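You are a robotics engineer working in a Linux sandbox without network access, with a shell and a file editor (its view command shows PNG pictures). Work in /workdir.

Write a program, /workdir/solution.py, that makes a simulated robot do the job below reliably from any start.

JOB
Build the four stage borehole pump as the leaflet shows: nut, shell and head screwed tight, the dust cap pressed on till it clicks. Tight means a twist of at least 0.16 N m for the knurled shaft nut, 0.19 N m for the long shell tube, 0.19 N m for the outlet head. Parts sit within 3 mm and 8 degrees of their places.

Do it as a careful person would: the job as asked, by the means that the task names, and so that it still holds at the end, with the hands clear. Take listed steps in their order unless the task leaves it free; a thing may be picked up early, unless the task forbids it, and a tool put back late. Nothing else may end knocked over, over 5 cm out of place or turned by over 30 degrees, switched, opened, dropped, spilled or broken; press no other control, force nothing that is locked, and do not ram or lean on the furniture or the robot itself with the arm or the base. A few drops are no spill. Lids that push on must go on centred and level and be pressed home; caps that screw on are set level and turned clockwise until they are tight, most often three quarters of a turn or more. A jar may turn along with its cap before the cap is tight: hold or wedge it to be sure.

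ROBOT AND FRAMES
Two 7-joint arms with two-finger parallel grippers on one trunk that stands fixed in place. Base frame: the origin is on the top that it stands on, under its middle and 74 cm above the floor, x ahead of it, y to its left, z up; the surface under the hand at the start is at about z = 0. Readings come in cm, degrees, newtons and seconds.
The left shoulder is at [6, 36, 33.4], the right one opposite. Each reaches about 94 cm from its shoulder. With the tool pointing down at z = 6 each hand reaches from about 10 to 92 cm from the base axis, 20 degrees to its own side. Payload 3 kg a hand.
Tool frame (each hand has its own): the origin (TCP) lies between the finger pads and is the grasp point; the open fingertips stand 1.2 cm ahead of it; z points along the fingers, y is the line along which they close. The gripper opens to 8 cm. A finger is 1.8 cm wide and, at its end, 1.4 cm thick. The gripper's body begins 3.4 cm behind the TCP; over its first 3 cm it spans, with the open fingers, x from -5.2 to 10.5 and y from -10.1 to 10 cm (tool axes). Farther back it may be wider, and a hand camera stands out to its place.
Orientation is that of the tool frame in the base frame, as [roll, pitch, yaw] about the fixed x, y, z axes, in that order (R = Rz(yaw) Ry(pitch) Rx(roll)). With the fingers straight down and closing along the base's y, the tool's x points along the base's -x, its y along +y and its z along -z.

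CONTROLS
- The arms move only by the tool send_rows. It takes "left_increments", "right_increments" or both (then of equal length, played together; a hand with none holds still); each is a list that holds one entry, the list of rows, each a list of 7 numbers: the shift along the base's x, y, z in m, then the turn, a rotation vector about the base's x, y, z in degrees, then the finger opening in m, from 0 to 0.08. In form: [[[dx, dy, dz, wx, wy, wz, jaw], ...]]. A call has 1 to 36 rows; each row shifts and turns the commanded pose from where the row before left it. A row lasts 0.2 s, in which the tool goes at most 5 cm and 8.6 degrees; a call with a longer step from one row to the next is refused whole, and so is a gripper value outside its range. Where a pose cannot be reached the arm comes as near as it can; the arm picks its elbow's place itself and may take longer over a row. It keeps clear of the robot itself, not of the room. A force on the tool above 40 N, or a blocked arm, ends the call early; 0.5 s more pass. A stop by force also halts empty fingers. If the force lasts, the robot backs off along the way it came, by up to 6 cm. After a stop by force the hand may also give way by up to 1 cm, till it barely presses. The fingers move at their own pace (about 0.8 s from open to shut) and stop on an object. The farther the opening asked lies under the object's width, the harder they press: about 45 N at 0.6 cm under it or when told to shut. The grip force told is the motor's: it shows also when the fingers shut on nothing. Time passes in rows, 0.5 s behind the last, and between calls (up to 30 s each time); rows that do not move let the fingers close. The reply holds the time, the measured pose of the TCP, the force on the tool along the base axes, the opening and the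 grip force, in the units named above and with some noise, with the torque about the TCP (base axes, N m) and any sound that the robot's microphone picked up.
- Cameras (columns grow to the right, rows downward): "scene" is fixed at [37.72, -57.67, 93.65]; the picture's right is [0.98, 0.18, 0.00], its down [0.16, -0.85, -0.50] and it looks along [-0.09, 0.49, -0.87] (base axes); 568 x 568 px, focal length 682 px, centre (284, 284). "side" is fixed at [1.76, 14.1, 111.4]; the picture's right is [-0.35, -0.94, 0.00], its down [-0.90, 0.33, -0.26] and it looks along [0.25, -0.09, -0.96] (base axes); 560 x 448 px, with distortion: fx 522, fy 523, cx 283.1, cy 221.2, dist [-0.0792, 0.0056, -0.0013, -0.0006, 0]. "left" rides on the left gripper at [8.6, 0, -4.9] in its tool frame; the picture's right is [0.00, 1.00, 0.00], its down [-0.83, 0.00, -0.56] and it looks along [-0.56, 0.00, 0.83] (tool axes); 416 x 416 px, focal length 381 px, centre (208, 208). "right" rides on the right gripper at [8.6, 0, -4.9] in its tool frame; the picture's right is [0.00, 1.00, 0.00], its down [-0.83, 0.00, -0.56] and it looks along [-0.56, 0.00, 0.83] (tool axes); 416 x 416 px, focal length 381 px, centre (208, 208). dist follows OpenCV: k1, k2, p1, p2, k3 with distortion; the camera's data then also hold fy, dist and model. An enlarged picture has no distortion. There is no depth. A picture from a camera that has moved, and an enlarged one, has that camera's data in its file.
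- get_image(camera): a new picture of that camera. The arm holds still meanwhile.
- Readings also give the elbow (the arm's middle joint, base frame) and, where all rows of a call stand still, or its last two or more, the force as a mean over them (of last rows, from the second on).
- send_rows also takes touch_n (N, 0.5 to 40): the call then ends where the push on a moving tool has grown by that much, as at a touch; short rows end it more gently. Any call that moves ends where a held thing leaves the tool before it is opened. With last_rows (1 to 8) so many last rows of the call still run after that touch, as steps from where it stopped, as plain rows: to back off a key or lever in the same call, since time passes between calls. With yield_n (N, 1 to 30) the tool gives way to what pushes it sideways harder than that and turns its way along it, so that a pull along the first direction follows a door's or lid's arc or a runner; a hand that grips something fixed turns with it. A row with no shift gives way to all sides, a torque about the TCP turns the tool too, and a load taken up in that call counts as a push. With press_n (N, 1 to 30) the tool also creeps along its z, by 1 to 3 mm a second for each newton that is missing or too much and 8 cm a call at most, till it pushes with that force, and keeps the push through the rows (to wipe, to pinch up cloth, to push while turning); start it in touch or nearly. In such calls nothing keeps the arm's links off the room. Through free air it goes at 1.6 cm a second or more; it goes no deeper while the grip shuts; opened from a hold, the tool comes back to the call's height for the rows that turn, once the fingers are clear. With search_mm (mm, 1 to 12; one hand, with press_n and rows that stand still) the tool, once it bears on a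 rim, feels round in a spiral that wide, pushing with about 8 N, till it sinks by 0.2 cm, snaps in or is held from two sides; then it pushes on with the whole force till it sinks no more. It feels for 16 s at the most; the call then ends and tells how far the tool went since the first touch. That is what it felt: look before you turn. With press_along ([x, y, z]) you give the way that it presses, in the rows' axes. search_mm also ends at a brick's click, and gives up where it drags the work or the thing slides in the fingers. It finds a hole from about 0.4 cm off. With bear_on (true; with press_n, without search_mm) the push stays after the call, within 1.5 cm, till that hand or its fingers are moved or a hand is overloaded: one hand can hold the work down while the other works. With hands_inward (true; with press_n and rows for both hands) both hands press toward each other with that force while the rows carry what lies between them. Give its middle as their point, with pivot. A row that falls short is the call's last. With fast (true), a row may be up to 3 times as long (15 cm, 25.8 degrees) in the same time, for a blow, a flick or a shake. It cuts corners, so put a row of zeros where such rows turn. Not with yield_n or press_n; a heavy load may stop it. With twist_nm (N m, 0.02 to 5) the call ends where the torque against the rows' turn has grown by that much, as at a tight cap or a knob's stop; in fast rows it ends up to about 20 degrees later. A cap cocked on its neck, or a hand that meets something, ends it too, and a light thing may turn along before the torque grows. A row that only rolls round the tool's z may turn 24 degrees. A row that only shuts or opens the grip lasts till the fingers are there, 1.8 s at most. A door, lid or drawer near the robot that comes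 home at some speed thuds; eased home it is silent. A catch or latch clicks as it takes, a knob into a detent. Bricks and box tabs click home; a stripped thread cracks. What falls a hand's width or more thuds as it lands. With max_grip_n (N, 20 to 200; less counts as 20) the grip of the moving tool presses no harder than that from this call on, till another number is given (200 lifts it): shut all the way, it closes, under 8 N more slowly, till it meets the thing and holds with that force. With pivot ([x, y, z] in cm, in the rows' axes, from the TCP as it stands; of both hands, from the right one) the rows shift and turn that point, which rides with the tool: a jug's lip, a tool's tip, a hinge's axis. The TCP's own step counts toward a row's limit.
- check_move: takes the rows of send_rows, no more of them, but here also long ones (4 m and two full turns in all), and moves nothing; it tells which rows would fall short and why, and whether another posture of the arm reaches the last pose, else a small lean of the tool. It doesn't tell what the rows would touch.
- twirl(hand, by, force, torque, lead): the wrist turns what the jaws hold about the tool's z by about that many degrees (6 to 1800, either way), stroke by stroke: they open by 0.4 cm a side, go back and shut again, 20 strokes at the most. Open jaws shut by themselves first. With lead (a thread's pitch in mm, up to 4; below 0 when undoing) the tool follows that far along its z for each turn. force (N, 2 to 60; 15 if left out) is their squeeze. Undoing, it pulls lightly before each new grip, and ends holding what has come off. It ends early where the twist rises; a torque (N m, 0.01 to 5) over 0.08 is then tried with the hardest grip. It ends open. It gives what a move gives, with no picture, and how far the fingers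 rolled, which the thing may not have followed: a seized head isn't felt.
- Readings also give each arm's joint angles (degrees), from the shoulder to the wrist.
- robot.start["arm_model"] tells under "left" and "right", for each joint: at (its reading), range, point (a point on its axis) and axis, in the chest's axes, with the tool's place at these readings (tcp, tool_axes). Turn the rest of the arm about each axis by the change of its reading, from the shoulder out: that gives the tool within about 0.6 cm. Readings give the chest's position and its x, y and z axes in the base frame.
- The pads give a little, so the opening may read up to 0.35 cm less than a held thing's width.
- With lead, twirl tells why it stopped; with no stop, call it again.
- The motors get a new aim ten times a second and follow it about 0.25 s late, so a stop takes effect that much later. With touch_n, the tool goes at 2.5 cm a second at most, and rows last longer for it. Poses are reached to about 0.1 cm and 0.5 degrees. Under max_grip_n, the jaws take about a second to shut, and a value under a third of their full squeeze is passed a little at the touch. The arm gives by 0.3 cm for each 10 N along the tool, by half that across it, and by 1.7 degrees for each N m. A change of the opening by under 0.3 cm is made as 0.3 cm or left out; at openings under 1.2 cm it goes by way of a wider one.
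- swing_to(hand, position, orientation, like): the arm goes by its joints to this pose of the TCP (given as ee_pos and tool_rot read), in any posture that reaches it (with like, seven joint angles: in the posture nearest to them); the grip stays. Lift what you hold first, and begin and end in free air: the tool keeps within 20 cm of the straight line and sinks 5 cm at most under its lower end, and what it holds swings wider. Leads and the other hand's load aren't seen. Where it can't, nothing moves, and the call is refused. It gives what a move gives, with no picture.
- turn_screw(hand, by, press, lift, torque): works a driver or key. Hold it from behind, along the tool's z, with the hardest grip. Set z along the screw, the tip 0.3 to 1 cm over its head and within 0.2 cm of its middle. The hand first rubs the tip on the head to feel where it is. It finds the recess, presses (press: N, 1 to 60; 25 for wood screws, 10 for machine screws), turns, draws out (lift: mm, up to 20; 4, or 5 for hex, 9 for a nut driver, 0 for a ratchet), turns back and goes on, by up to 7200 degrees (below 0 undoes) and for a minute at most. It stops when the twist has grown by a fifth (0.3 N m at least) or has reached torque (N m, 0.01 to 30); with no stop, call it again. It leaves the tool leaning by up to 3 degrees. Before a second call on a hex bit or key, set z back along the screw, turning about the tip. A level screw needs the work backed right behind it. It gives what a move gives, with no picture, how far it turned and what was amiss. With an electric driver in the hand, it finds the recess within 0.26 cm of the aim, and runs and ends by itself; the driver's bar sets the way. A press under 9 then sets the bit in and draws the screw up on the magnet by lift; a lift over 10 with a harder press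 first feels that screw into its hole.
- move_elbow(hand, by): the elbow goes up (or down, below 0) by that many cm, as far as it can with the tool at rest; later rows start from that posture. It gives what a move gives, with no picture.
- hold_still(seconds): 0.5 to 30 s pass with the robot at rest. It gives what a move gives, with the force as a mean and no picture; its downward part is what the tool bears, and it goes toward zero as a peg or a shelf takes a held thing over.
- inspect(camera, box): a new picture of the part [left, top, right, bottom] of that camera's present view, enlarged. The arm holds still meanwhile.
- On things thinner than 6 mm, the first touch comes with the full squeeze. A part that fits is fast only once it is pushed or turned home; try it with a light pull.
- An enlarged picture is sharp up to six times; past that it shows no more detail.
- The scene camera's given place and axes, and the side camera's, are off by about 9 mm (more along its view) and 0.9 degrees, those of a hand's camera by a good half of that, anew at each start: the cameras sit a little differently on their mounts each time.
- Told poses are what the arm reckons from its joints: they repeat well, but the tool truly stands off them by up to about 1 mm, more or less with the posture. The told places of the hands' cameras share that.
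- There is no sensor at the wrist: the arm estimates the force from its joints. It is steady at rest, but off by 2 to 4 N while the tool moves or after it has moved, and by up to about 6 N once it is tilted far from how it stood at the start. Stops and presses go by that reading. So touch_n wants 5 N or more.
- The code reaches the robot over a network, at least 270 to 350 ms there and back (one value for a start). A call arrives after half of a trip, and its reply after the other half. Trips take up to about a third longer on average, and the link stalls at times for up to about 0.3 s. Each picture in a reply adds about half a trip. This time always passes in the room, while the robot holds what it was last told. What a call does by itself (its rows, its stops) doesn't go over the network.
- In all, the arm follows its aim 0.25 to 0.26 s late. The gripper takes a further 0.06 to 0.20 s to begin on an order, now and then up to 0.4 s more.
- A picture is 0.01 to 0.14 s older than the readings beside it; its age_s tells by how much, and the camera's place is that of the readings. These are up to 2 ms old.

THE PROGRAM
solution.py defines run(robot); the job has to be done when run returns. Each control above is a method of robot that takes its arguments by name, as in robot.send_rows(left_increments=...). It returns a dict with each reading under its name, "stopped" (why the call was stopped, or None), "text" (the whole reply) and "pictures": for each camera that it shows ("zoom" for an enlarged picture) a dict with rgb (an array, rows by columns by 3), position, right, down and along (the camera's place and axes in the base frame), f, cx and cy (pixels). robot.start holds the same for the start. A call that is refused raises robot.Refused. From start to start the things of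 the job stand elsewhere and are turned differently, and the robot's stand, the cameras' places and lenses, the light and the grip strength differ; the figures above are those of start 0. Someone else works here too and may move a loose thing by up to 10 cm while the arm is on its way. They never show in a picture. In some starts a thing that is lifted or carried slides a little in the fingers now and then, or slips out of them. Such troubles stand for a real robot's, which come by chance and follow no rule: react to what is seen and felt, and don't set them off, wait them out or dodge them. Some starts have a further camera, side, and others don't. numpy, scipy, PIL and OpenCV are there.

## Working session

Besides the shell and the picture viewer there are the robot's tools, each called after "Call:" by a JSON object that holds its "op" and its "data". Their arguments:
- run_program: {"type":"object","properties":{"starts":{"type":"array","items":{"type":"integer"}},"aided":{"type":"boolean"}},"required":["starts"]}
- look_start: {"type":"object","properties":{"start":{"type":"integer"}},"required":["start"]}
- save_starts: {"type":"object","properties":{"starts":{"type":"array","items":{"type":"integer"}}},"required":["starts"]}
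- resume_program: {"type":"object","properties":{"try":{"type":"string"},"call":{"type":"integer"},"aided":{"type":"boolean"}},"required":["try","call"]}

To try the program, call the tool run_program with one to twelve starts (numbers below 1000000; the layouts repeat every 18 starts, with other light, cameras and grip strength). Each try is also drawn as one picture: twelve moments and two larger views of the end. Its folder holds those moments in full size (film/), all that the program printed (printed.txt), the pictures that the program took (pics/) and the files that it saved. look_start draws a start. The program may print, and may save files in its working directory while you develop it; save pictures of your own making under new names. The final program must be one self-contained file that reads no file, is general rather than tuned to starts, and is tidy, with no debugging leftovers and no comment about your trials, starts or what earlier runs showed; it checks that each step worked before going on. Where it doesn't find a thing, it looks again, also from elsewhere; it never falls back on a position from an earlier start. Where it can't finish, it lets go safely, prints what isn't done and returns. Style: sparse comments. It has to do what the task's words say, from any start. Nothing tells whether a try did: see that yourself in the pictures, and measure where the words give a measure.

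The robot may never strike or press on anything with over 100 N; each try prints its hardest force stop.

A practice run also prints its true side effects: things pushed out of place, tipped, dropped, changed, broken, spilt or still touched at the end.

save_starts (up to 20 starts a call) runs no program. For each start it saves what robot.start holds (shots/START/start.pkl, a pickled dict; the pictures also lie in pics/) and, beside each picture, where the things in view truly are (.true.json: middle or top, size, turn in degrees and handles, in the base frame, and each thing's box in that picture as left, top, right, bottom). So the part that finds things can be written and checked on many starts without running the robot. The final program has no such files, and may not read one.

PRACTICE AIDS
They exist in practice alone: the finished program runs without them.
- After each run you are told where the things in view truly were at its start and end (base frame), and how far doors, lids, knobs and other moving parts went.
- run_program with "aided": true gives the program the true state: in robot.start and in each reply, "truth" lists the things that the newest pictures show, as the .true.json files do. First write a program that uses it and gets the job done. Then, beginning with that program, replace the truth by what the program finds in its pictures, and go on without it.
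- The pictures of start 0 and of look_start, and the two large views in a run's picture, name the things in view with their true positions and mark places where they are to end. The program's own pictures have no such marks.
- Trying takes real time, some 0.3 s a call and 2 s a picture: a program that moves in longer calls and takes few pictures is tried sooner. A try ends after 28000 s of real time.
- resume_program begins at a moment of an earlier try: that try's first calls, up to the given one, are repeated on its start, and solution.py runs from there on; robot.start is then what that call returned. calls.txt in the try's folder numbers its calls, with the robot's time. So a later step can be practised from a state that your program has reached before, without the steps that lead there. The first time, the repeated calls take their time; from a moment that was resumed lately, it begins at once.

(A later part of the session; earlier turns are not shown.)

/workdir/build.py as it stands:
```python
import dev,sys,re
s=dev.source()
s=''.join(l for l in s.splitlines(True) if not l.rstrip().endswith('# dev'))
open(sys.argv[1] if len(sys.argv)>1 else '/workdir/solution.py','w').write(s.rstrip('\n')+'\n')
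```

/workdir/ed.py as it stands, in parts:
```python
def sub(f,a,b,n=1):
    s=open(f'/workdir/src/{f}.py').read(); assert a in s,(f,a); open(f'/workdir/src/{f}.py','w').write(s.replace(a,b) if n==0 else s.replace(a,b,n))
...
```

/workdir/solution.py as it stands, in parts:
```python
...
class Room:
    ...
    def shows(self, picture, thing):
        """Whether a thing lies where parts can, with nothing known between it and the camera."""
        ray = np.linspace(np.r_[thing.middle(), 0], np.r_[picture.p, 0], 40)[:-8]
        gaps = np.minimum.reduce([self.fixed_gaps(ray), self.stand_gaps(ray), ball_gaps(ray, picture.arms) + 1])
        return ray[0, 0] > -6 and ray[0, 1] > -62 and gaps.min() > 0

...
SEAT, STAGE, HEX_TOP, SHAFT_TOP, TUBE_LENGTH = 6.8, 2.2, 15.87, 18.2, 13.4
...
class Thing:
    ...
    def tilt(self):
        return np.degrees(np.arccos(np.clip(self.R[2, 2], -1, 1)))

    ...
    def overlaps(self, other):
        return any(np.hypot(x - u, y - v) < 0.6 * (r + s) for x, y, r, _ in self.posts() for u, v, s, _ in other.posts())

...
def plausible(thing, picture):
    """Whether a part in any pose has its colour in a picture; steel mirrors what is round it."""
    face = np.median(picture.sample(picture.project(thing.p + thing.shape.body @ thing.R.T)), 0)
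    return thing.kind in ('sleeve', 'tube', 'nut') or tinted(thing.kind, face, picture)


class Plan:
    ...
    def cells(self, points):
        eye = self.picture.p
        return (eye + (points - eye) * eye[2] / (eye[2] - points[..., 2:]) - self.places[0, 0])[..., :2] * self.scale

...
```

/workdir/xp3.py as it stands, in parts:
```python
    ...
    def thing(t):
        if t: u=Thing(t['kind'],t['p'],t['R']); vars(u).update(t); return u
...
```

```bash
cd /workdir && sed -n 1,520p solution.py
```

```text
"""Builds the four stage borehole pump. Lengths in cm, angles in degrees, base frame."""
import functools
import heapq
import itertools
from collections import Counter, namedtuple

import cv2
import numpy as np
from scipy import ndimage
from scipy.optimize import linear_sum_assignment
from scipy.spatial.transform import Rotation

HANDS = ('left', 'right')
UP = np.array([0.0, 0.0, 1.0])


class Trouble(Exception):
    """A step did not work."""


def unit(v):
    return v / np.maximum(np.linalg.norm(v, axis=-1, keepdims=True), 1e-12)


def dot(a, b):
    return (a * b).sum(-1)


def wrap(angle, period=360.0):
    return (angle + period / 2) % period - period / 2


def turn(rotvec):
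    return Rotation.from_rotvec(np.array(rotvec, float), degrees=True).as_matrix()


def rotvec(R):
    return Rotation.from_matrix(R).as_rotvec(degrees=True)


def heading(yaw):
    return np.array([np.cos(np.radians(yaw)), np.sin(np.radians(yaw)), 0.0])


def downward(yaw, lean=0.0):
    """Fingers down, the camera looking towards yaw; a positive lean lifts the camera."""
    return turn([0, 0, yaw]) @ turn([0, lean, 0]) @ np.diag([-1.0, 1.0, -1.0])


def tipped(R, axis, onto):
    """R turned the shortest way till its axis points along onto."""
    axis = R @ axis
    return turn(unit(np.cross(axis, onto)) * np.degrees(np.arccos(np.clip(axis @ onto, -1, 1)))) @ R


def yaw_of(R):
    return np.degrees(np.arctan2(-R[0, 1], R[1, 1]))


# ---------------------------------------------------------------- arms and obstacles

JOINT_AXES = np.array([[0, 0, 1], [0, 1, 0], [0, 0, 1], [0, 1, 0], [1, 0, 0], [0, 1, 0], [0, 0, -1]], float)
JOINT_STEPS = np.array([[0, 0, 0], [0, 0, 0], [0, 0, 31.6], [8.25, 0, 0], [38.4, 0, 8.25], [0, 0, 0], [8.8, 0, 0]])
SQUARE = np.array([0, 0, 0, 90, 0, 90, 0.0])
WRIST_TO_TCP, STRAIGHT_ELBOW, WRIST_ROLL = 20.7, 26.8, 88
# Balls that cover the links in the square posture: link, offset from its joint, radius. One arm mirrors the other.
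LINK_BALLS = np.array([
    [0, 0, -7, 0, 6], [0, 0, -2, -1, 6.3], [0, 0, -3, -7, 6], [0, 0, 0, -13, 6],
    [1, 0, 7, 0, 6], [1, 0, 2, 1, 6.3], [1, 0, 3, 7, 6], [1, 0, 0, 13, 6], [1, 0, 0, 18, 6],
    [2, 0, 0, -9, 6], [2, 4, 2, -4, 5.8], [2, 8, 5.5, 0, 5.6], [3, 0, -5.5, 0, 5.6], [3, 0, 0, 0, 5.8],
    [3, 4, -2, 4.5, 5.8], [3, 9.5, 0, 8, 6], [4, -23, 0, 0, 6], [4, -18, 4, 0, 5.2], [4, -13, 8, 0, 4.2],
    [4, -7, 9, 0, 4.2], [4, 0, 7.5, 0, 5.4], [5, 0, 0, 0, 5.6], [5, 4.5, 0, 0, 5.4], [5, 8.8, 0, 4.5, 5.4],
    [5, 8.8, 0, -1, 5], [6, 0, 0, -6.5, 5]])
HAND_BALLS = np.array(
    [[0, y, z, 2.3] for y in np.linspace(-8.2, 8.2, 7) for z in (-5.3, -8.8)]
    + [[0, -7, -12.8, 2.6], [0, 7, -12.8, 2.6], [-3.5, 0, -5.9, 2.25], [9.4, 0, -6.0, 2.2], [6.8, 0, -7.5, 1.2],
       [4.4, 0, -8.6, 1.4]])


def hand_balls(opening, load=None):
    """Balls in the tool frame that cover the hand, its fingers and what it holds."""
    fingers = [[x, side * (opening / 2 + y), z, r] for side in (-1, 1)
               for x, y, z, r in ((-0.3, 0.7, 0.45, 0.8), (0.3, 0.7, 0.45, 0.8), (0, 1.1, -0.9, 1.2), (0, 1.6, -2.4, 1.3))]
    return np.vstack([HAND_BALLS, fingers] + ([load] if load is not None else []))


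def ball_gaps(a, b):
    """Least gap between the balls a (..., n, 4) and b (m, 4), for each ball of a."""
    squares = dot(a[..., :3], a[..., :3])[..., None] + dot(b[:, :3], b[:, :3]) - 2 * a[..., :3] @ b[:, :3].T
    return (np.sqrt(np.maximum(squares, 0)) - b[:, 3]).min(-1) - a[..., 3]


def box_gaps(balls, low, high):
    outside = np.maximum(np.subtract(low, balls[..., :3]), balls[..., :3] - high)
    return np.linalg.norm(np.maximum(outside, 0), axis=-1) + np.minimum(outside.max(-1), 0) - balls[..., 3]


def post_gaps(balls, posts):
    """Least gap to upright cylinders (x, y, radius, top)."""
    posts = np.asarray(posts, float)
    side = np.hypot(balls[..., 0, None] - posts[:, 0], balls[..., 1, None] - posts[:, 1]) - posts[:, 2]
    over = balls[..., 2, None] - posts[:, 3]
    gaps = np.hypot(np.maximum(side, 0), np.maximum(over, 0)) + np.minimum(np.maximum(side, over), 0)
    return gaps.min(-1) - balls[..., 3]


def placed(balls, p, R):
    """Tool frame balls at tool poses p (..., 3), R (..., 3, 3)."""
    centres = p[..., None, :] + balls[:, :3] @ np.swapaxes(R, -1, -2)
    return np.concatenate([centres, np.broadcast_to(balls[:, 3:], centres.shape[:-1] + (1,))], -1)


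class Arm:
    def __init__(self, start, hand):
        model = start['arm_model'][hand]
        self.shoulder = np.add(model['point'][0], start['chest position'])
        self.low, self.high = np.array(model['range']).T
        mirror = np.sign(model['axis'][0][2])
        self.signs = np.array([mirror, 1, mirror, 1, mirror, 1, mirror])
        self.offsets = LINK_BALLS[:, None, 1:4] * [1, mirror, 1]

    def frames(self, q):
        angles = np.radians(np.asarray(q) * self.signs - SQUARE)
        R = np.broadcast_to(np.eye(3), angles.shape[:-1] + (3, 3))
        p = self.shoulder
        points, turns = [], []
        for i, axis in enumerate(JOINT_AXES):
            K = np.cross(np.eye(3), axis)
            a = angles[..., i, None, None]
            p = p + R @ JOINT_STEPS[i]
            R = R @ (np.eye(3) + np.sin(a) * K + (1 - np.cos(a)) * (K @ K))
            points.append(p)
            turns.append(R)
        return np.stack(points, -2), np.stack(turns, -3)

    def shape(self, q):
        """The tool's place and axes and the links' balls."""
        points, turns = self.frames(q)
        link = LINK_BALLS[:, 0].astype(int)
        centres = points[..., link, :] + dot(turns[..., link, :, :], self.offsets)
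        balls = np.concatenate([centres, np.broadcast_to(LINK_BALLS[:, 4:], centres.shape[:-1] + (1,))], -1)
        R = turns[..., 6, :, :] * [-1, 1, -1]
        return points[..., 6, :] + WRIST_TO_TCP * R[..., 2], R, balls

    def slack(self, q):
        return np.minimum(q - self.low, self.high - q).min(-1)

    def postures(self, p, R, step=4.0):
        """The postures that reach a pose without flipping the wrist, sampled along the last joint."""
        q7 = np.radians(np.tile(np.arange(-210, 210, step), 2))[:, None]
        branch = np.repeat([1, -1], len(q7) // 2)
        offset = -np.cos(q7) * R[:, 0] + np.sin(q7) * R[:, 1]
        axis6 = np.sin(q7) * R[:, 0] + np.cos(q7) * R[:, 1]
        wrist = p - WRIST_TO_TCP * R[:, 2] - 8.8 * offset - self.shoulder
        upper, fore = np.hypot(31.6, 8.25), np.hypot(38.4, 8.25)
        with np.errstate(invalid='ignore'):
            q4 = np.arccos((dot(wrist, wrist) - upper ** 2 - fore ** 2) / (2 * upper * fore))
            q4 += np.arctan2(8.25, 31.6) + np.arctan2(8.25, 38.4)
            c, s = np.cos(q4)[:, None], np.sin(q4)[:, None]
            along, across = 38.4 + 31.6 * c + 8.25 * s, 8.25 + 31.6 * s - 8.25 * c
            a, b = dot(wrist, offset), wrist @ R[:, 2]
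            phi = np.arctan2(b, a) + branch * np.arccos(along[:, 0] / np.hypot(a, b))
            f = np.cos(phi)[:, None] * offset + np.sin(phi)[:, None] * R[:, 2]
            n = (wrist - along * f) / across
            u, m = c * f + s * n, s * f - c * n
            q1, q2 = np.arctan2(u[:, 1], u[:, 0]), np.arccos(u[:, 2])
        axis2 = np.stack([-np.sin(q1), np.cos(q1), 0 * q1], -1)
        axis4 = np.cross(u, m)
        q3 = np.arctan2(dot(np.cross(axis2, axis4), u), dot(axis2, axis4))
        q5 = np.arctan2(dot(np.cross(axis4, axis6), f), dot(axis4, axis6))
        q = np.degrees(np.stack([q1, q2, q3, q4, q5, np.pi / 2 - phi, q7[:, 0]], -1))
        q = np.vstack([q, q * [1, -1, 1, 1, 1, 1, 1] + [180, 0, 180, 0, 0, 0, 0]])
        q[:, :6] = wrap(q[:, :6])
        q *= self.signs
        return q[(self.slack(q) > 3) & (np.abs(q[:, 4]) < WRIST_ROLL)]

    def follow(self, q, p, R, step=2.0):
        """Postures on a straight way of the tool, with the least joint motion; None if out of reach."""
        p0, R0, _ = self.shape(q)
        swing = rotvec(R @ R0.T)
        count = int(max(np.linalg.norm(p - p0) / step, np.linalg.norm(swing) / (4 * step))) + 1
        way, roll = [np.array(q, float)], max(WRIST_ROLL, abs(q[4])) + 4
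        for t in np.linspace(0, 1, count + 1)[1:]:
            q = way[-1]
            for _ in range(4):
                points, turns = self.frames(q)
                tool = turns[6] * [-1, 1, -1]
                tcp = points[6] + WRIST_TO_TCP * tool[:, 2]
                axes = dot(turns, JOINT_AXES[:, None]) * self.signs[:, None]
                J = np.hstack([np.cross(axes, tcp - points), 30 * axes]).T
                miss = np.r_[p0 + t * (p - p0) - tcp, 30 * np.radians(rotvec(turn(t * swing) @ R0 @ tool.T))]
                q = q + np.degrees(J.T @ np.linalg.solve(J @ J.T + 0.3 * np.eye(6), miss))
                if np.linalg.norm(miss) < 0.5:
                    break
            if np.linalg.norm(miss) > 0.5 or self.slack(q) < 1.5 or q[3] < STRAIGHT_ELBOW + 4 or abs(q[4]) > roll:
                return None
            way.append(q)
        return np.array(way)


LEAFLET_SLOPE, LEAFLET_HEIGHT = np.radians(64), 29


class Room:
    """What the arms have to keep clear of."""

    def __init__(self, arms):
        self.arms = arms
        self.wall_y = arms['left'].shoulder[1] + 14
        self.wall_x = 72.0
        self.leaflet = (50.0, -35.0, 45.0)
        self.plate = (25, -15, 0), (55, 25, 1.2)
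        self.pump = [(40, 4, 15, 20)]
        self.bolts, self.things = [], []
        self.feet = [(arm.shoulder[0], arm.shoulder[1], r, top) for arm in arms.values() for r, top in ((7.4, 6), (6.3, 16))]
        self.feet.append((0, 0, 5.3, 8))
        self.bracket, self.blocks = ((-11, -2.8, 8.5), (7.5, 2.8, 11)), []
        for arm in arms.values():
            x, y, _ = arm.shoulder
            self.blocks += [((x - 16, y - 9.6, 0), (x + 1, y + 9.6, 2.5)), ((x - 14, y - 7.5, 0), (x, y + 7.5, 11))]
        self.mast = np.array([[-1.5 - 0.18 * z, 0, 9 + z, 3.4] for z in range(0, 90, 4)])

    def admit(self, balls):
        """The walls lie beyond what the robot takes up."""
        self.wall_x, self.wall_y = np.maximum((balls[:, :2] + balls[:, 3:]).max(0) + 2, (self.wall_x, self.wall_y))

    def settle(self, base, yaw):
        """The leaflet leans behind the pump, and the walls lie beyond it."""
        x, y, _ = base
        half = 5.55 * np.abs(heading(yaw)).sum()
        self.wall_x, self.wall_y = max(self.wall_x, x + 36), max(self.wall_y, y + 57)
        self.leaflet = (x + 14.5, y - 22, y + 22)
        self.plate = (x - half, y - half, 0), (x + half, y + half, 0.55)
        self.bolts = [(*(base + 6.2 * heading(yaw + a))[:2], 0.5, 1.0) for a in range(45, 360, 90)]
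        self.pump = [(x, y, 2.85, 7), (x, y, 0.55, SHAFT_TOP)]

    def shows(self, picture, thing):
        """Whether a thing lies where parts can, with nothing known between it and the camera."""
        ray = np.linspace(np.r_[thing.middle(), 0], np.r_[picture.p, 0], 40)[:-8]
        gaps = np.minimum.reduce([self.fixed_gaps(ray), self.stand_gaps(ray), ball_gaps(ray, picture.arms) + 1])
        return ray[0, 0] > -6 and ray[0, 1] > -62 and gaps.min() > 0

    def off_plate(self, thing):
        return box_gaps(np.r_[thing.middle()[:2], 0, 0], *self.plate)

    def fixed_gaps(self, balls):
        x, y, z, r = np.moveaxis(balls, -1, 0)
        foot, y0, y1 = self.leaflet
        slope = (foot - x) * np.sin(LEAFLET_SLOPE) + z * np.cos(LEAFLET_SLOPE)
        beside = np.maximum(y0 - y, y - y1)
        face = np.maximum(slope, z - LEAFLET_HEIGHT)
        leaflet = np.hypot(np.maximum(face, 0), np.maximum(beside, 0)) + np.minimum(np.maximum(face, beside), 0)
        gaps = np.minimum.reduce([leaflet, self.wall_y - y, self.wall_x - x, x + 27]) - r
        return np.minimum.reduce([gaps, box_gaps(balls, *self.plate), box_gaps(balls, *self.bracket),
                                  post_gaps(balls, self.pump + self.bolts)])

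    def stand_gaps(self, balls):
        return np.minimum.reduce([post_gaps(balls, self.feet), ball_gaps(balls, self.mast)]
                                 + [box_gaps(balls, *block) for block in self.blocks])

    def loose_gaps(self, balls, skip=None):
        posts = [post for thing in self.things if thing is not skip for post in thing.posts()]
        gaps = np.full(balls.shape[:-1], 8.0)
        low = balls[..., 2] - balls[..., 3] < 14
        if posts and low.any():
            gaps[low] = post_gaps(balls[low], posts)
        return gaps

    def hand_gap(self, balls, skip=None):
        """Clearance of a placed hand; its body has to stay well off the robot's stand, its fingers may come near to the bench."""
        body = np.arange(balls.shape[-2]) < len(HAND_BALLS)
        return np.minimum.reduce([self.fixed_gaps(balls), self.loose_gaps(balls, skip), self.stand_gaps(balls) - 2.3 * body,
                                  balls[..., 2] - balls[..., 3] + 0.3 * ~body]).min(-1)

    def gap(self, hand, q, tool, other, skip=None):
        """Clearance of the postures q (n, 7), with more asked of the links than of the hand; and that to the other arm."""
        p, R, links = self.arms[hand].shape(q)
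        held = placed(tool, p, R)
        free = links[:, 4:]
        around = np.minimum.reduce([self.fixed_gaps(free[:, 3:]).min(-1), self.stand_gaps(free[:, 3:]).min(-1) - 1,
                                    self.loose_gaps(free, skip).min(-1), (free[..., 2] - free[..., 3]).min(-1)])
        around = np.minimum(around, (self.wall_y - links[:, 7:, 1] - links[:, 7:, 3]).min(-1))
        front = np.concatenate([links[:, 19:], held], 1)
        own = np.linalg.norm(front[:, :, None, :3] - links[:, None, :9, :3], axis=-1)
        own = (own - front[:, :, None, 3] - links[:, None, :9, 3]).min((1, 2))
        fore = np.linalg.norm(held[:, :, None, :3] - links[:, None, 16:21, :3], axis=-1)
        fore = (fore - held[:, :, None, 3] - links[:, None, 16:21, 3]).min((1, 2))
        apart = ball_gaps(np.concatenate([links, held], 1), other).min(-1)
        return np.minimum.reduce([self.hand_gap(held, skip), around - 1, own - 0.5, fore + 1, apart - 5]), apart


# ---------------------------------------------------------------- fitting shapes to pictures

CAMERA_AT = np.array([8.6, 0.0, -4.9])
CAMERA_AXES = turn([0, -34.2, 0]) @ np.array([[0, -1, 0], [1, 0, 0], [0, 0, 1.0]])
CAMERA_F, CAMERA_MIDDLE = 380.6, 208.0


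class Shape:
    """A turned part: closed outlines of (radius, height) and straight edges; at the radius core it is hexagonal."""
    CELL = 0.02

    def __init__(self, *outlines, lines=(), core=0.0):
        self.outlines = [np.array(outline, float) for outline in outlines]
        self.lines = np.array(lines, float).reshape(-1, 2, 3)
        corners = np.vstack(self.outlines)
        self.radius, self.height = corners.max(0)
        self.corners = corners
        self.rims = np.unique(corners[(corners[:, 0] > 0) & (corners[:, 0] != core)].round(3), axis=0)
        pairs = np.vstack([np.hstack([o, np.roll(o, -1, 0)]) for o in self.outlines])
        pairs = pairs[(pairs[:, 0] > 0) & (pairs[:, 0] != core)]
        self.walls = pairs[(pairs[:, 0] == pairs[:, 2]) & (pairs[:, 3] > pairs[:, 1] + 0.25)]
        mask = np.zeros((int(self.height / self.CELL) + 5, 2 * int(self.radius / self.CELL) + 5), np.uint8)
        self.axis = mask.shape[1] // 2
        for outline, side in itertools.product(self.outlines, (1, -1)):
            cv2.fillPoly(mask, [np.round(outline * [side, 1] / self.CELL + [self.axis, 1]).astype(np.int32)], 1)
        self.solid = cv2.erode(mask, np.ones((3, 3), np.uint8)) > 0
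        cells = (np.argwhere(self.solid) - [1, self.axis]) * self.CELL
        self.body = np.array([r * heading(137.5 * i) + z * UP for i, (z, r) in enumerate(cells[::len(cells) // 150 + 1])])

    def sag(self, R):
        """How far under the middle the lowest point lies, with the axis along the z of R."""
        r, z = self.corners.T
        return (r * np.hypot(R[0, 2], R[1, 2]) + (self.height / 2 - z) * R[2, 2]).max()

    def blocks(self, points, eye):
        """Tells which points the part hides from eye, all in the part's frame."""
        reach = np.r_[np.arange(0.05, 1, 0.05), np.arange(1, 6, 0.1), np.arange(6, 36, 0.2)]
        ray = points[:, None] + reach[:, None] * unit(eye - points)[:, None]
        column = np.round(np.hypot(ray[..., 0], ray[..., 1]) / self.CELL).astype(int) + self.axis
        row = np.round(ray[..., 2] / self.CELL).astype(int) + 1
        rows, columns = self.solid.shape
        return self.solid[np.clip(row, 0, rows - 1), np.minimum(column, columns - 1)].any(1)

    def edges(self, eye, spacing=0.2):
        """Points and directions of the edges that show from eye, all in the part's frame."""
        points, ways = [], []
        for r, z in self.rims:
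            a = np.linspace(0, 2 * np.pi, max(16, int(2 * np.pi * r / spacing)), endpoint=False)
            points.append(np.stack([r * np.cos(a), r * np.sin(a), z + 0 * a], -1))
            ways.append(np.stack([-np.sin(a), np.cos(a), 0 * a], -1))
        lines = list(self.lines)
        away, bearing = np.hypot(eye[0], eye[1]), np.degrees(np.arctan2(eye[1], eye[0]))
        for r, low, _, high in self.walls[self.walls[:, 0] < 0.8 * away]:
            for side in (1, -1):
                foot = r * heading(bearing + side * np.degrees(np.arccos(r / away)))
                lines.append((foot + low * UP, foot + high * UP))
        for a, b in lines:
            count = int(np.linalg.norm(b - a) / spacing) + 1
            points.append(a + (np.arange(count)[:, None] + 0.5) / count * (b - a))
            ways.append(np.tile(unit(b - a), (count, 1)))
        points, ways = np.vstack(points), np.vstack(ways)
        shown = ~self.blocks(points, eye)
        return points[shown], ways[shown]


class Picture:
    """A hand camera's picture; mount is the camera's turn and shift against its told place."""

    def __init__(self, data, mount, width):
        self.rgb, self.width = data['rgb'], width
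        self.tone = cv2.GaussianBlur(self.rgb.astype(np.float32), (0, 0), 0.9) + 25
        self.f, self.centre = data['f'], np.array([data['cx'], data['cy']]) - 0.5
        axes = np.column_stack([data['right'], data['down'], data['along']])
        self.told = np.array(data['position'], float), Rotation.from_matrix(axes).as_matrix()
        self.p, self.R = self.mounted(mount)
        R = self.told[1] @ CAMERA_AXES.T
        self.tool = self.told[0] - R @ CAMERA_AT, R

    def mounted(self, mount):
        p, R = self.told
        return p + R @ mount[3:], R @ turn(mount[:3])

    def pixels(self, seen):
        return self.centre + self.f * seen[..., :2] / np.maximum(seen[..., 2:], 1e-3)

    def project(self, points):
        return self.pixels((points - self.p) @ self.R)

    def ground(self, pixel, z):
        flat = (np.asarray(pixel, float) - self.centre) / self.f
        ray = np.concatenate([flat, np.ones_like(flat[..., :1])], -1) @ self.R.T
        return self.p + ray * (z - self.p[2]) / ray[..., 2:]

    def inside(self, pixels, border=3):
        return ((pixels > border) & (pixels < np.array(self.rgb.shape[1::-1]) - 1 - border)).all(-1)

    def behind_fingers(self, seen):
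        p, R = self.tool
        ray = seen @ self.R.T @ R
        share = np.minimum(np.arange(5, 13, 0.25)[:, None] / np.linalg.norm(ray, axis=1), 1)
        x, y, z = np.moveaxis((self.p - p) @ R + share[..., None] * ray, -1, 0)
        out = np.abs(y) - self.width / 2
        return ((np.abs(x) < 1.05) & (out > -0.1) & (out < 2.1 - 0.35 * z) & (z < 1.35)).any(0)

    def relative(self, p, R, mount=None):
        """A thing's pose in the camera's frame."""
        at, axes = (self.p, self.R) if mount is None else self.mounted(mount)
        return (p - at) @ axes, axes.T @ R

    def sample(self, pixels, image=None):
        flat = pixels.reshape(len(pixels), -1, 2).astype(np.float32)
        values = cv2.remap(self.tone if image is None else image, flat, None, cv2.INTER_LINEAR, borderMode=cv2.BORDER_REPLICATE)
        return values.reshape(*pixels.shape[:-1], -1)

    def contrast(self, pixels, normals, offsets):
        """How clearly, from 0 to 1, an edge crosses each normal at each offset, and how steep it is."""
        along = normals[:, ::-1] * [1, -1]
        line = pixels[:, None] + offsets[:, None] * normals[:, None]

        def band(shift):
            return sum(self.sample(line + shift * normals[:, None] + t * along[:, None]) for t in (-2, 0, 2)) / 3

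        one, other = band(1), band(-1)
        aside = np.linalg.norm(np.log(self.sample(line + 2 * along[:, None]) / self.sample(line - 2 * along[:, None])), axis=-1)
        across = np.maximum(np.linalg.norm(np.log(one / other), axis=-1) - aside / 2, 0)
        return across ** 2 / (across ** 2 + 0.12 ** 2), np.linalg.norm(one - other, axis=-1)


class Sight:
    """The edges of a shape in one picture; place(x) is its pose in the camera's frame, covers are (shape, p, R) around it."""

    def __init__(self, picture, shape, place, covers=()):
        self.picture, self.shape, self.place, self.covers = picture, shape, place, covers

    def lay_out(self, x):
        p, R = self.place(x)
        self.scale = self.picture.f / np.linalg.norm(p + R[:, 2] * self.shape.height / 2)
        points, ways = self.shape.edges(-p @ R, max(0.12, 7 / self.scale))
        seen = p + points @ R.T
        pixels = self.picture.pixels(seen)
        keep = self.picture.inside(pixels) & (seen[:, 2] > 1)
        keep &= ~self.picture.behind_fingers(seen)
        for shape, p, R in self.covers:
            p, R = self.picture.relative(p, R)
            keep[keep] = ~shape.blocks((seen[keep] - p) @ R, -p @ R)
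        self.points, self.ways = points[keep], ways[keep]

    def pixels(self, x, lead=0.0):
        p, R = self.place(x)
        return self.picture.pixels(p + (self.points + lead * self.ways) @ R.T)

    def match(self, x, reach):
        """Looks across each edge, about reach cm to either side, for where the picture has it."""
        self.at = self.pixels(x)
        self.normals = unit(self.pixels(x, 0.01) - self.at)[:, ::-1] * [1, -1]
        self.spread = max(reach * self.scale, 1.0)
        self.offset = self.weight = self.support = np.zeros(0)
        if len(self.at):
            offsets = np.arange(-int(2.5 * self.spread) - 1, int(2.5 * self.spread) + 2, 1.0)
            clear, raw = self.picture.contrast(self.at, self.normals, offsets)
            left, middle, right = raw[:, :-2], raw[:, 1:-1], raw[:, 2:]
            peak = offsets[1:-1] + np.clip((right - left) / (2 * np.maximum(2 * middle - left - right, 1e-6)), -0.5, 0.5)
            odds = clear[:, 1:-1] * (middle >= left) * (middle > right) * np.exp(-0.5 * (peak / self.spread) ** 2)
            self.support = odds.max(1)
            self.offset = (odds ** 2 * peak).sum(1) / ((odds ** 2).sum(1) + 1e-9)
            self.weight = np.sqrt(self.support / (self.support + 0.3))

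    def misses(self, x):
        return self.weight * (dot(self.pixels(x) - self.at, self.normals) - self.offset) / (1.5 * self.spread)


def fit(sights, x, leeway, reaches=(0.2, 0.12, 0.07, 0.04, 0.025, 0.02), prior=None):
    """Moves x till the edges match; returns it with the share of the edges that the pictures bear out."""
    x, leeway = np.array(x, float), np.array(leeway, float)
    prior = x.copy() if prior is None else prior

    def misses(v):
        return np.concatenate([sight.misses(v) for sight in sights] + [(v - prior) / leeway])

    for reach in reaches:
        for sight in sights:
            sight.lay_out(x)
        for _ in range(3):
            for sight in sights:
                sight.match(x, reach)
            now = misses(x)
            J = np.column_stack([(misses(x + step) - now) / step.sum() for step in np.diag(leeway * 1e-3)])
            x -= np.linalg.lstsq(J, now, rcond=None)[0]
    support = np.concatenate([sight.support for sight in sights])
    return x, support.mean() if len(support) > 20 else 0.0


# ---------------------------------------------------------------- the parts

def polygon(radius, z, sides=6, phase=0.0):
    corners = [radius * heading(phase + 360 * i / sides) + z * UP for i in range(sides + 1)]
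    return list(zip(corners, corners[1:]))


def ring(inner, outer, low, high):
    return [(inner, low), (outer, low), (outer, high), (inner, high)]


def dish(bore, floor, top):
    return [(bore, 0), (2.0, 0), (2.03, 0.2), (2.46, 0.2), (2.46, top), (2.2, top), (2.1, top - 0.07), (2.1, floor), (bore, floor)]


SEAT, STAGE, HEX_TOP, SHAFT_TOP, TUBE_LENGTH = 6.8, 2.2, 15.87, 18.2, 13.4
BASE_OUTLINE = [(0, 0.7), (2.82, 0.7), (2.82, 2.97), (2.46, 2.97), (2.46, 6.92), (2.38, 7.0), (2.18, 7.0), (2.1, 6.92), (2.1, SEAT), (0, SEAT)]
SHAFT_OUTLINE = [(0, SEAT), (0.45, SEAT), (0.45, 15.95), (0.4, 16.03), (0.4, 18.04), (0.3, SHAFT_TOP), (0, SHAFT_TOP)]
PLATE = polygon(5.5 * 2 ** 0.5, 0.7, 4, 45)
SHAPES = {
    'sleeve': Shape(ring(2.52, 2.7, 0, 2.79)),
    'bowl': Shape(dish(1.0, 0.5, 1.6)),
    'impeller': Shape([(0.5, 0), (1.85, 0), (1.85, 0.6), (0.8, 0.6), (0.8, 1.7), (0.74, 1.8), (0.5, 1.8)],
                      lines=polygon(0.565, 1.8), core=0.5),
    'diffuser': Shape(dish(0.87, 0.75, 1.0)),
    'bearing': Shape([(0.56, 0), (2.0, 0), (2.03, 0.2), (2.35, 0.2), (2.35, 0.51), (1.1, 0.51), (1.1, 1.4), (0.56, 1.4)]),
    'nut': Shape(ring(0.44, 1.23, 0, 1.2)),
    'tube': Shape(ring(2.53, 2.74, 0, TUBE_LENGTH)),
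    'head': Shape([(0.88, 0), (2.48, 0), (2.48, 0.8), (2.74, 0.8), (2.74, 1.36), (2.1, 1.36), (2.1, 4.2), (1.46, 4.2), (1.35, 4.1),
                   (1.35, 1.4), (0.88, 1.4)]),
    'valve': Shape([(0, 0), (0.8, 0), (0.8, 0.6), (1.21, 0.6), (1.21, 0.92), (0.6, 0.92), (0.6, 4.19), (0, 4.19)]),
    'cap': Shape([(0, 0), (1.3, 0), (1.3, 0.5), (1.85, 0.5), (1.85, 2.07), (0, 2.07)]),
}
# The width between the pads, and how high over the part's foot the fingers end.
GRIPS = {'sleeve': (5.4, 1.4), 'bowl': (4.92, 0.35), 'impeller': (1.6, 0.75), 'diffuser': (4.92, 0.2), 'bearing': (2.2, 0.68),
         'nut': (2.46, 0.2), 'tube': (5.48, TUBE_LENGTH - 2.6), 'head': (4.5, 2.0), 'valve': (1.2, 3.1), 'cap': (3.7, 0.8)}
# The width and the height at which a part is taken that does not stand upright, and the tilts at which it may lie.
```

```bash
cd /workdir && sed -n '964p;1007p;1018p' solution.py && cat ed.py
```

```text
            np.add.at(kernel, tuple(np.clip(np.round(at - middle).astype(int) + size, 0, 2 * size).T), np.stack([y * y - x * x, -2 * x * y], -1))
        if score > 0.15 and not any(guess.overlaps(other) for _, other in strays) and room.shows(picture, guess) and plausible(guess, picture):
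        guesses += [next(thing for _, thing in ranked if abs(thing.tilt() - tilt) < 1) for tilt in tilts] + [thing for _, thing in ranked[1:3]]
def sub(f,a,b,n=1):
    s=open(f'/workdir/src/{f}.py').read(); assert a in s,(f,a); open(f'/workdir/src/{f}.py','w').write(s.replace(a,b) if n==0 else s.replace(a,b,n))
def cut(f,a,b,new):
    s=open(f'/workdir/src/{f}.py').read(); i=s.index(a); j=s.index(b,i) if b else len(s); open(f'/workdir/src/{f}.py','w').write(s[:i]+new+s[j:])
```

```bash
cd /workdir && cat > /tmp/e.py <<'EOF'
from ed import *
sub('e_parts',"(2.38, 7.0), (2.18, 7.0), (2.1, 6.92), (2.1, SEAT), (0, SEAT)]","(2.38, 7.0), (2.18, 7.0),\n                (2.1, 6.92), (2.1, SEAT), (0, SEAT)]")
sub('g_find',"""            np.add.at(kernel, tuple(np.clip(np.round(at - middle).astype(int) + size, 0, 2 * size).T), np.stack([y * y - x * x, -2 * x * y], -1))
""","""            cells = np.clip(np.round(at - middle).astype(int) + size, 0, 2 * size)
            np.add.at(kernel, tuple(cells.T), np.stack([y * y - x * x, -2 * x * y], -1))
""")
sub('g_find',"""        if score > 0.15 and not any(guess.overlaps(other) for _, other in strays) and room.shows(picture, guess) and plausible(guess, picture):
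""","""        fresh = score > 0.15 and not any(guess.overlaps(other) for _, other in strays)
        if fresh and room.shows(picture, guess) and plausible(guess, picture):
""")
sub('g_find',"""        guesses += [next(thing for _, thing in ranked if abs(thing.tilt() - tilt) < 1) for tilt in tilts] + [thing for _, thing in ranked[1:3]]
""","""        guesses += [next(thing for _, thing in ranked if abs(thing.tilt() - tilt) < 1) for tilt in tilts]
        guesses += [thing for _, thing in ranked[1:3]]
""")
EOF
python3 - < /tmp/e.py && python3 build.py && python3 -m py_compile solution.py && sed -n 945,1030p solution.py
```

```text
        """Wipes out a thing that is accounted for."""
        points = [p + R @ ((r + 0.35) * heading(a) + z * UP) for r, z in shape.rims for a in range(0, 360, 20)]
        hull = cv2.convexHull(np.round(self.cells(np.array(points))[:, ::-1]).astype(np.int32))
        self.edges[cv2.fillConvexPoly(np.zeros(self.grey.shape, np.uint8), hull, 1) > 0] = 0

    def sweep(self, kind, tilts, places, reach):
        """For each way that a part may rest, where within reach of each place its edges fit best, as (score, thing)."""
        size = int(self.scale * (1.6 * np.hypot(SHAPES[kind].radius, SHAPES[kind].height / 2) + 0.5))
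        border = size + int(reach * self.scale)
        edges = cv2.GaussianBlur(self.edges.astype(np.float32), (0, 0), 0.7)
        step = 10 if kind == 'tube' else 20
        poses = [(tilt, bearing) for tilt in tilts for bearing in range(0, 360, step if tilt % 180 else 360)]
        found = []
        for place, (tilt, bearing) in itertools.product(places, poses):
            thing = resting(kind, place, tilt, bearing)
            points, ways = thing.shape.edges((self.picture.p - thing.p) @ thing.R, 0.3)
            at, ahead = (self.cells(thing.p + (points + lead * ways) @ thing.R.T) for lead in (0, 0.01))
            x, y = unit(ahead - at).T
            middle = np.round(self.cells(thing.middle())).astype(int)
            kernel = np.zeros((2 * size + 1, 2 * size + 1, 2), np.float32)
            cells = np.clip(np.round(at - middle).astype(int) + size, 0, 2 * size)
            np.add.at(kernel, tuple(cells.T), np.stack([y * y - x * x, -2 * x * y], -1))
            patch = cv2.warpAffine(edges, np.float32([[1, 0, border - middle[1]], [0, 1, border - middle[0]]]), (2 * border + 1,) * 2)
            score = cv2.matchTemplate(patch, kernel, cv2.TM_CCORR) / len(at)
            shift = np.array(np.unravel_index(np.argmax(score), score.shape)) - (border - size)
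            thing.p[:2] += shift / self.scale * (1 - thing.middle()[2] / self.picture.p[2])
            found.append((score.max(), thing))
        return sorted(found, key=lambda f: -f[0])


def find_base(pictures):
    """The place and turn of the pump's square plate, or None."""
    found = []
    for picture in pictures:
        for place, bearing, score in Plan(picture).slabs(11, 11, 0.7, range(-45, 45, 6))[:2]:
            edges = sight(picture, pump_shape(), lambda x: (x[:3], turn([0, 0, x[3]])))
            x, support = fit([edges], [*place, bearing], [1, 1, 0.01, 5], (0.5, 0.35, 0.25, 0.15, 0.08, 0.04))
            if score > 0.75 and support > 0.36:
                found.append((score + support, x))
    return max(found, key=lambda f: f[0])[1] if found else None


def find_things(picture, room, kinds):
    """What a picture shows of these kinds, as (mark, thing)."""
    plan, guesses = Plan(picture), []
    for kind in kinds:
        standing = [(Thing(kind, place), score - 0.15 * (kind == 'tube')) for place, score in plan.standing(kind)]
        guesses += [guess for guess in standing if coloured(guess[0], picture)]
        if kind == 'tube':
            slabs = plan.slabs(TUBE_LENGTH, 5.48, 2.74, range(0, 180, 6))
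            guesses += [(resting(kind, place, 90, bearing), score - 0.6) for place, bearing, score in slabs]
    fits = [(score, *locate(guess, picture)) for guess, score in guesses if score > 0.3 and room.shows(picture, guess)
            and room.off_plate(guess) > 0.5]
    return [(score + support, thing) for score, thing, support in fits if score + support > 0.8]


def find_strays(picture, room, kind, known):
    """Where a picture seems to show a part in any pose, the likeliest first; known are (shape, p, R) of other things."""
    plan = Plan(picture)
    for body in known:
        plan.blank(*body)
    tiles = [place for place in plan.places[36::60, 36::60].reshape(-1, 3) if picture.inside(picture.project(place), -30)]
    strays = []
    for score, guess in plan.sweep(kind, (0, *WAISTS[kind][2:]), tiles, 5.5):
        fresh = score > 0.15 and not any(guess.overlaps(other) for _, other in strays)
        if fresh and room.shows(picture, guess) and plausible(guess, picture):
            strays.append((score, guess))
    return strays


def posed(kind, pictures, place, covers):
    """The pose of a part near a place that close pictures bear out best, with how well they do."""
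    shape, tilts = SHAPES[kind], (0, 22, *WAISTS[kind][2:], *([158] if 180 in WAISTS[kind] else []))
    guesses = []
    for picture in pictures:
        ranked = Plan(picture, 10, 14).sweep(kind, tilts, [place], 3)
        guesses += [next(thing for _, thing in ranked if abs(thing.tilt() - tilt) < 1) for tilt in tilts]
        guesses += [thing for _, thing in ranked[1:3]]

    def refined(guess):
        def pose(x):
            R = turn(x[3:]) @ guess.R
            return guess.middle() + x[:3] - R[:, 2] * shape.height / 2, R

        sights = [sight(picture, shape, pose, *covers) for picture in pictures]
        x, support = fit(sights, np.zeros(6), [1, 1, 0.5, 15, 15, 15], (0.35, 0.2, 0.12, 0.07, 0.04, 0.03))
```

```bash
cd /workdir && cp solution.py keep/sol_a.py && rm -rf keep/src_a && cp -r src keep/src_a
```

```text
(no output)
```

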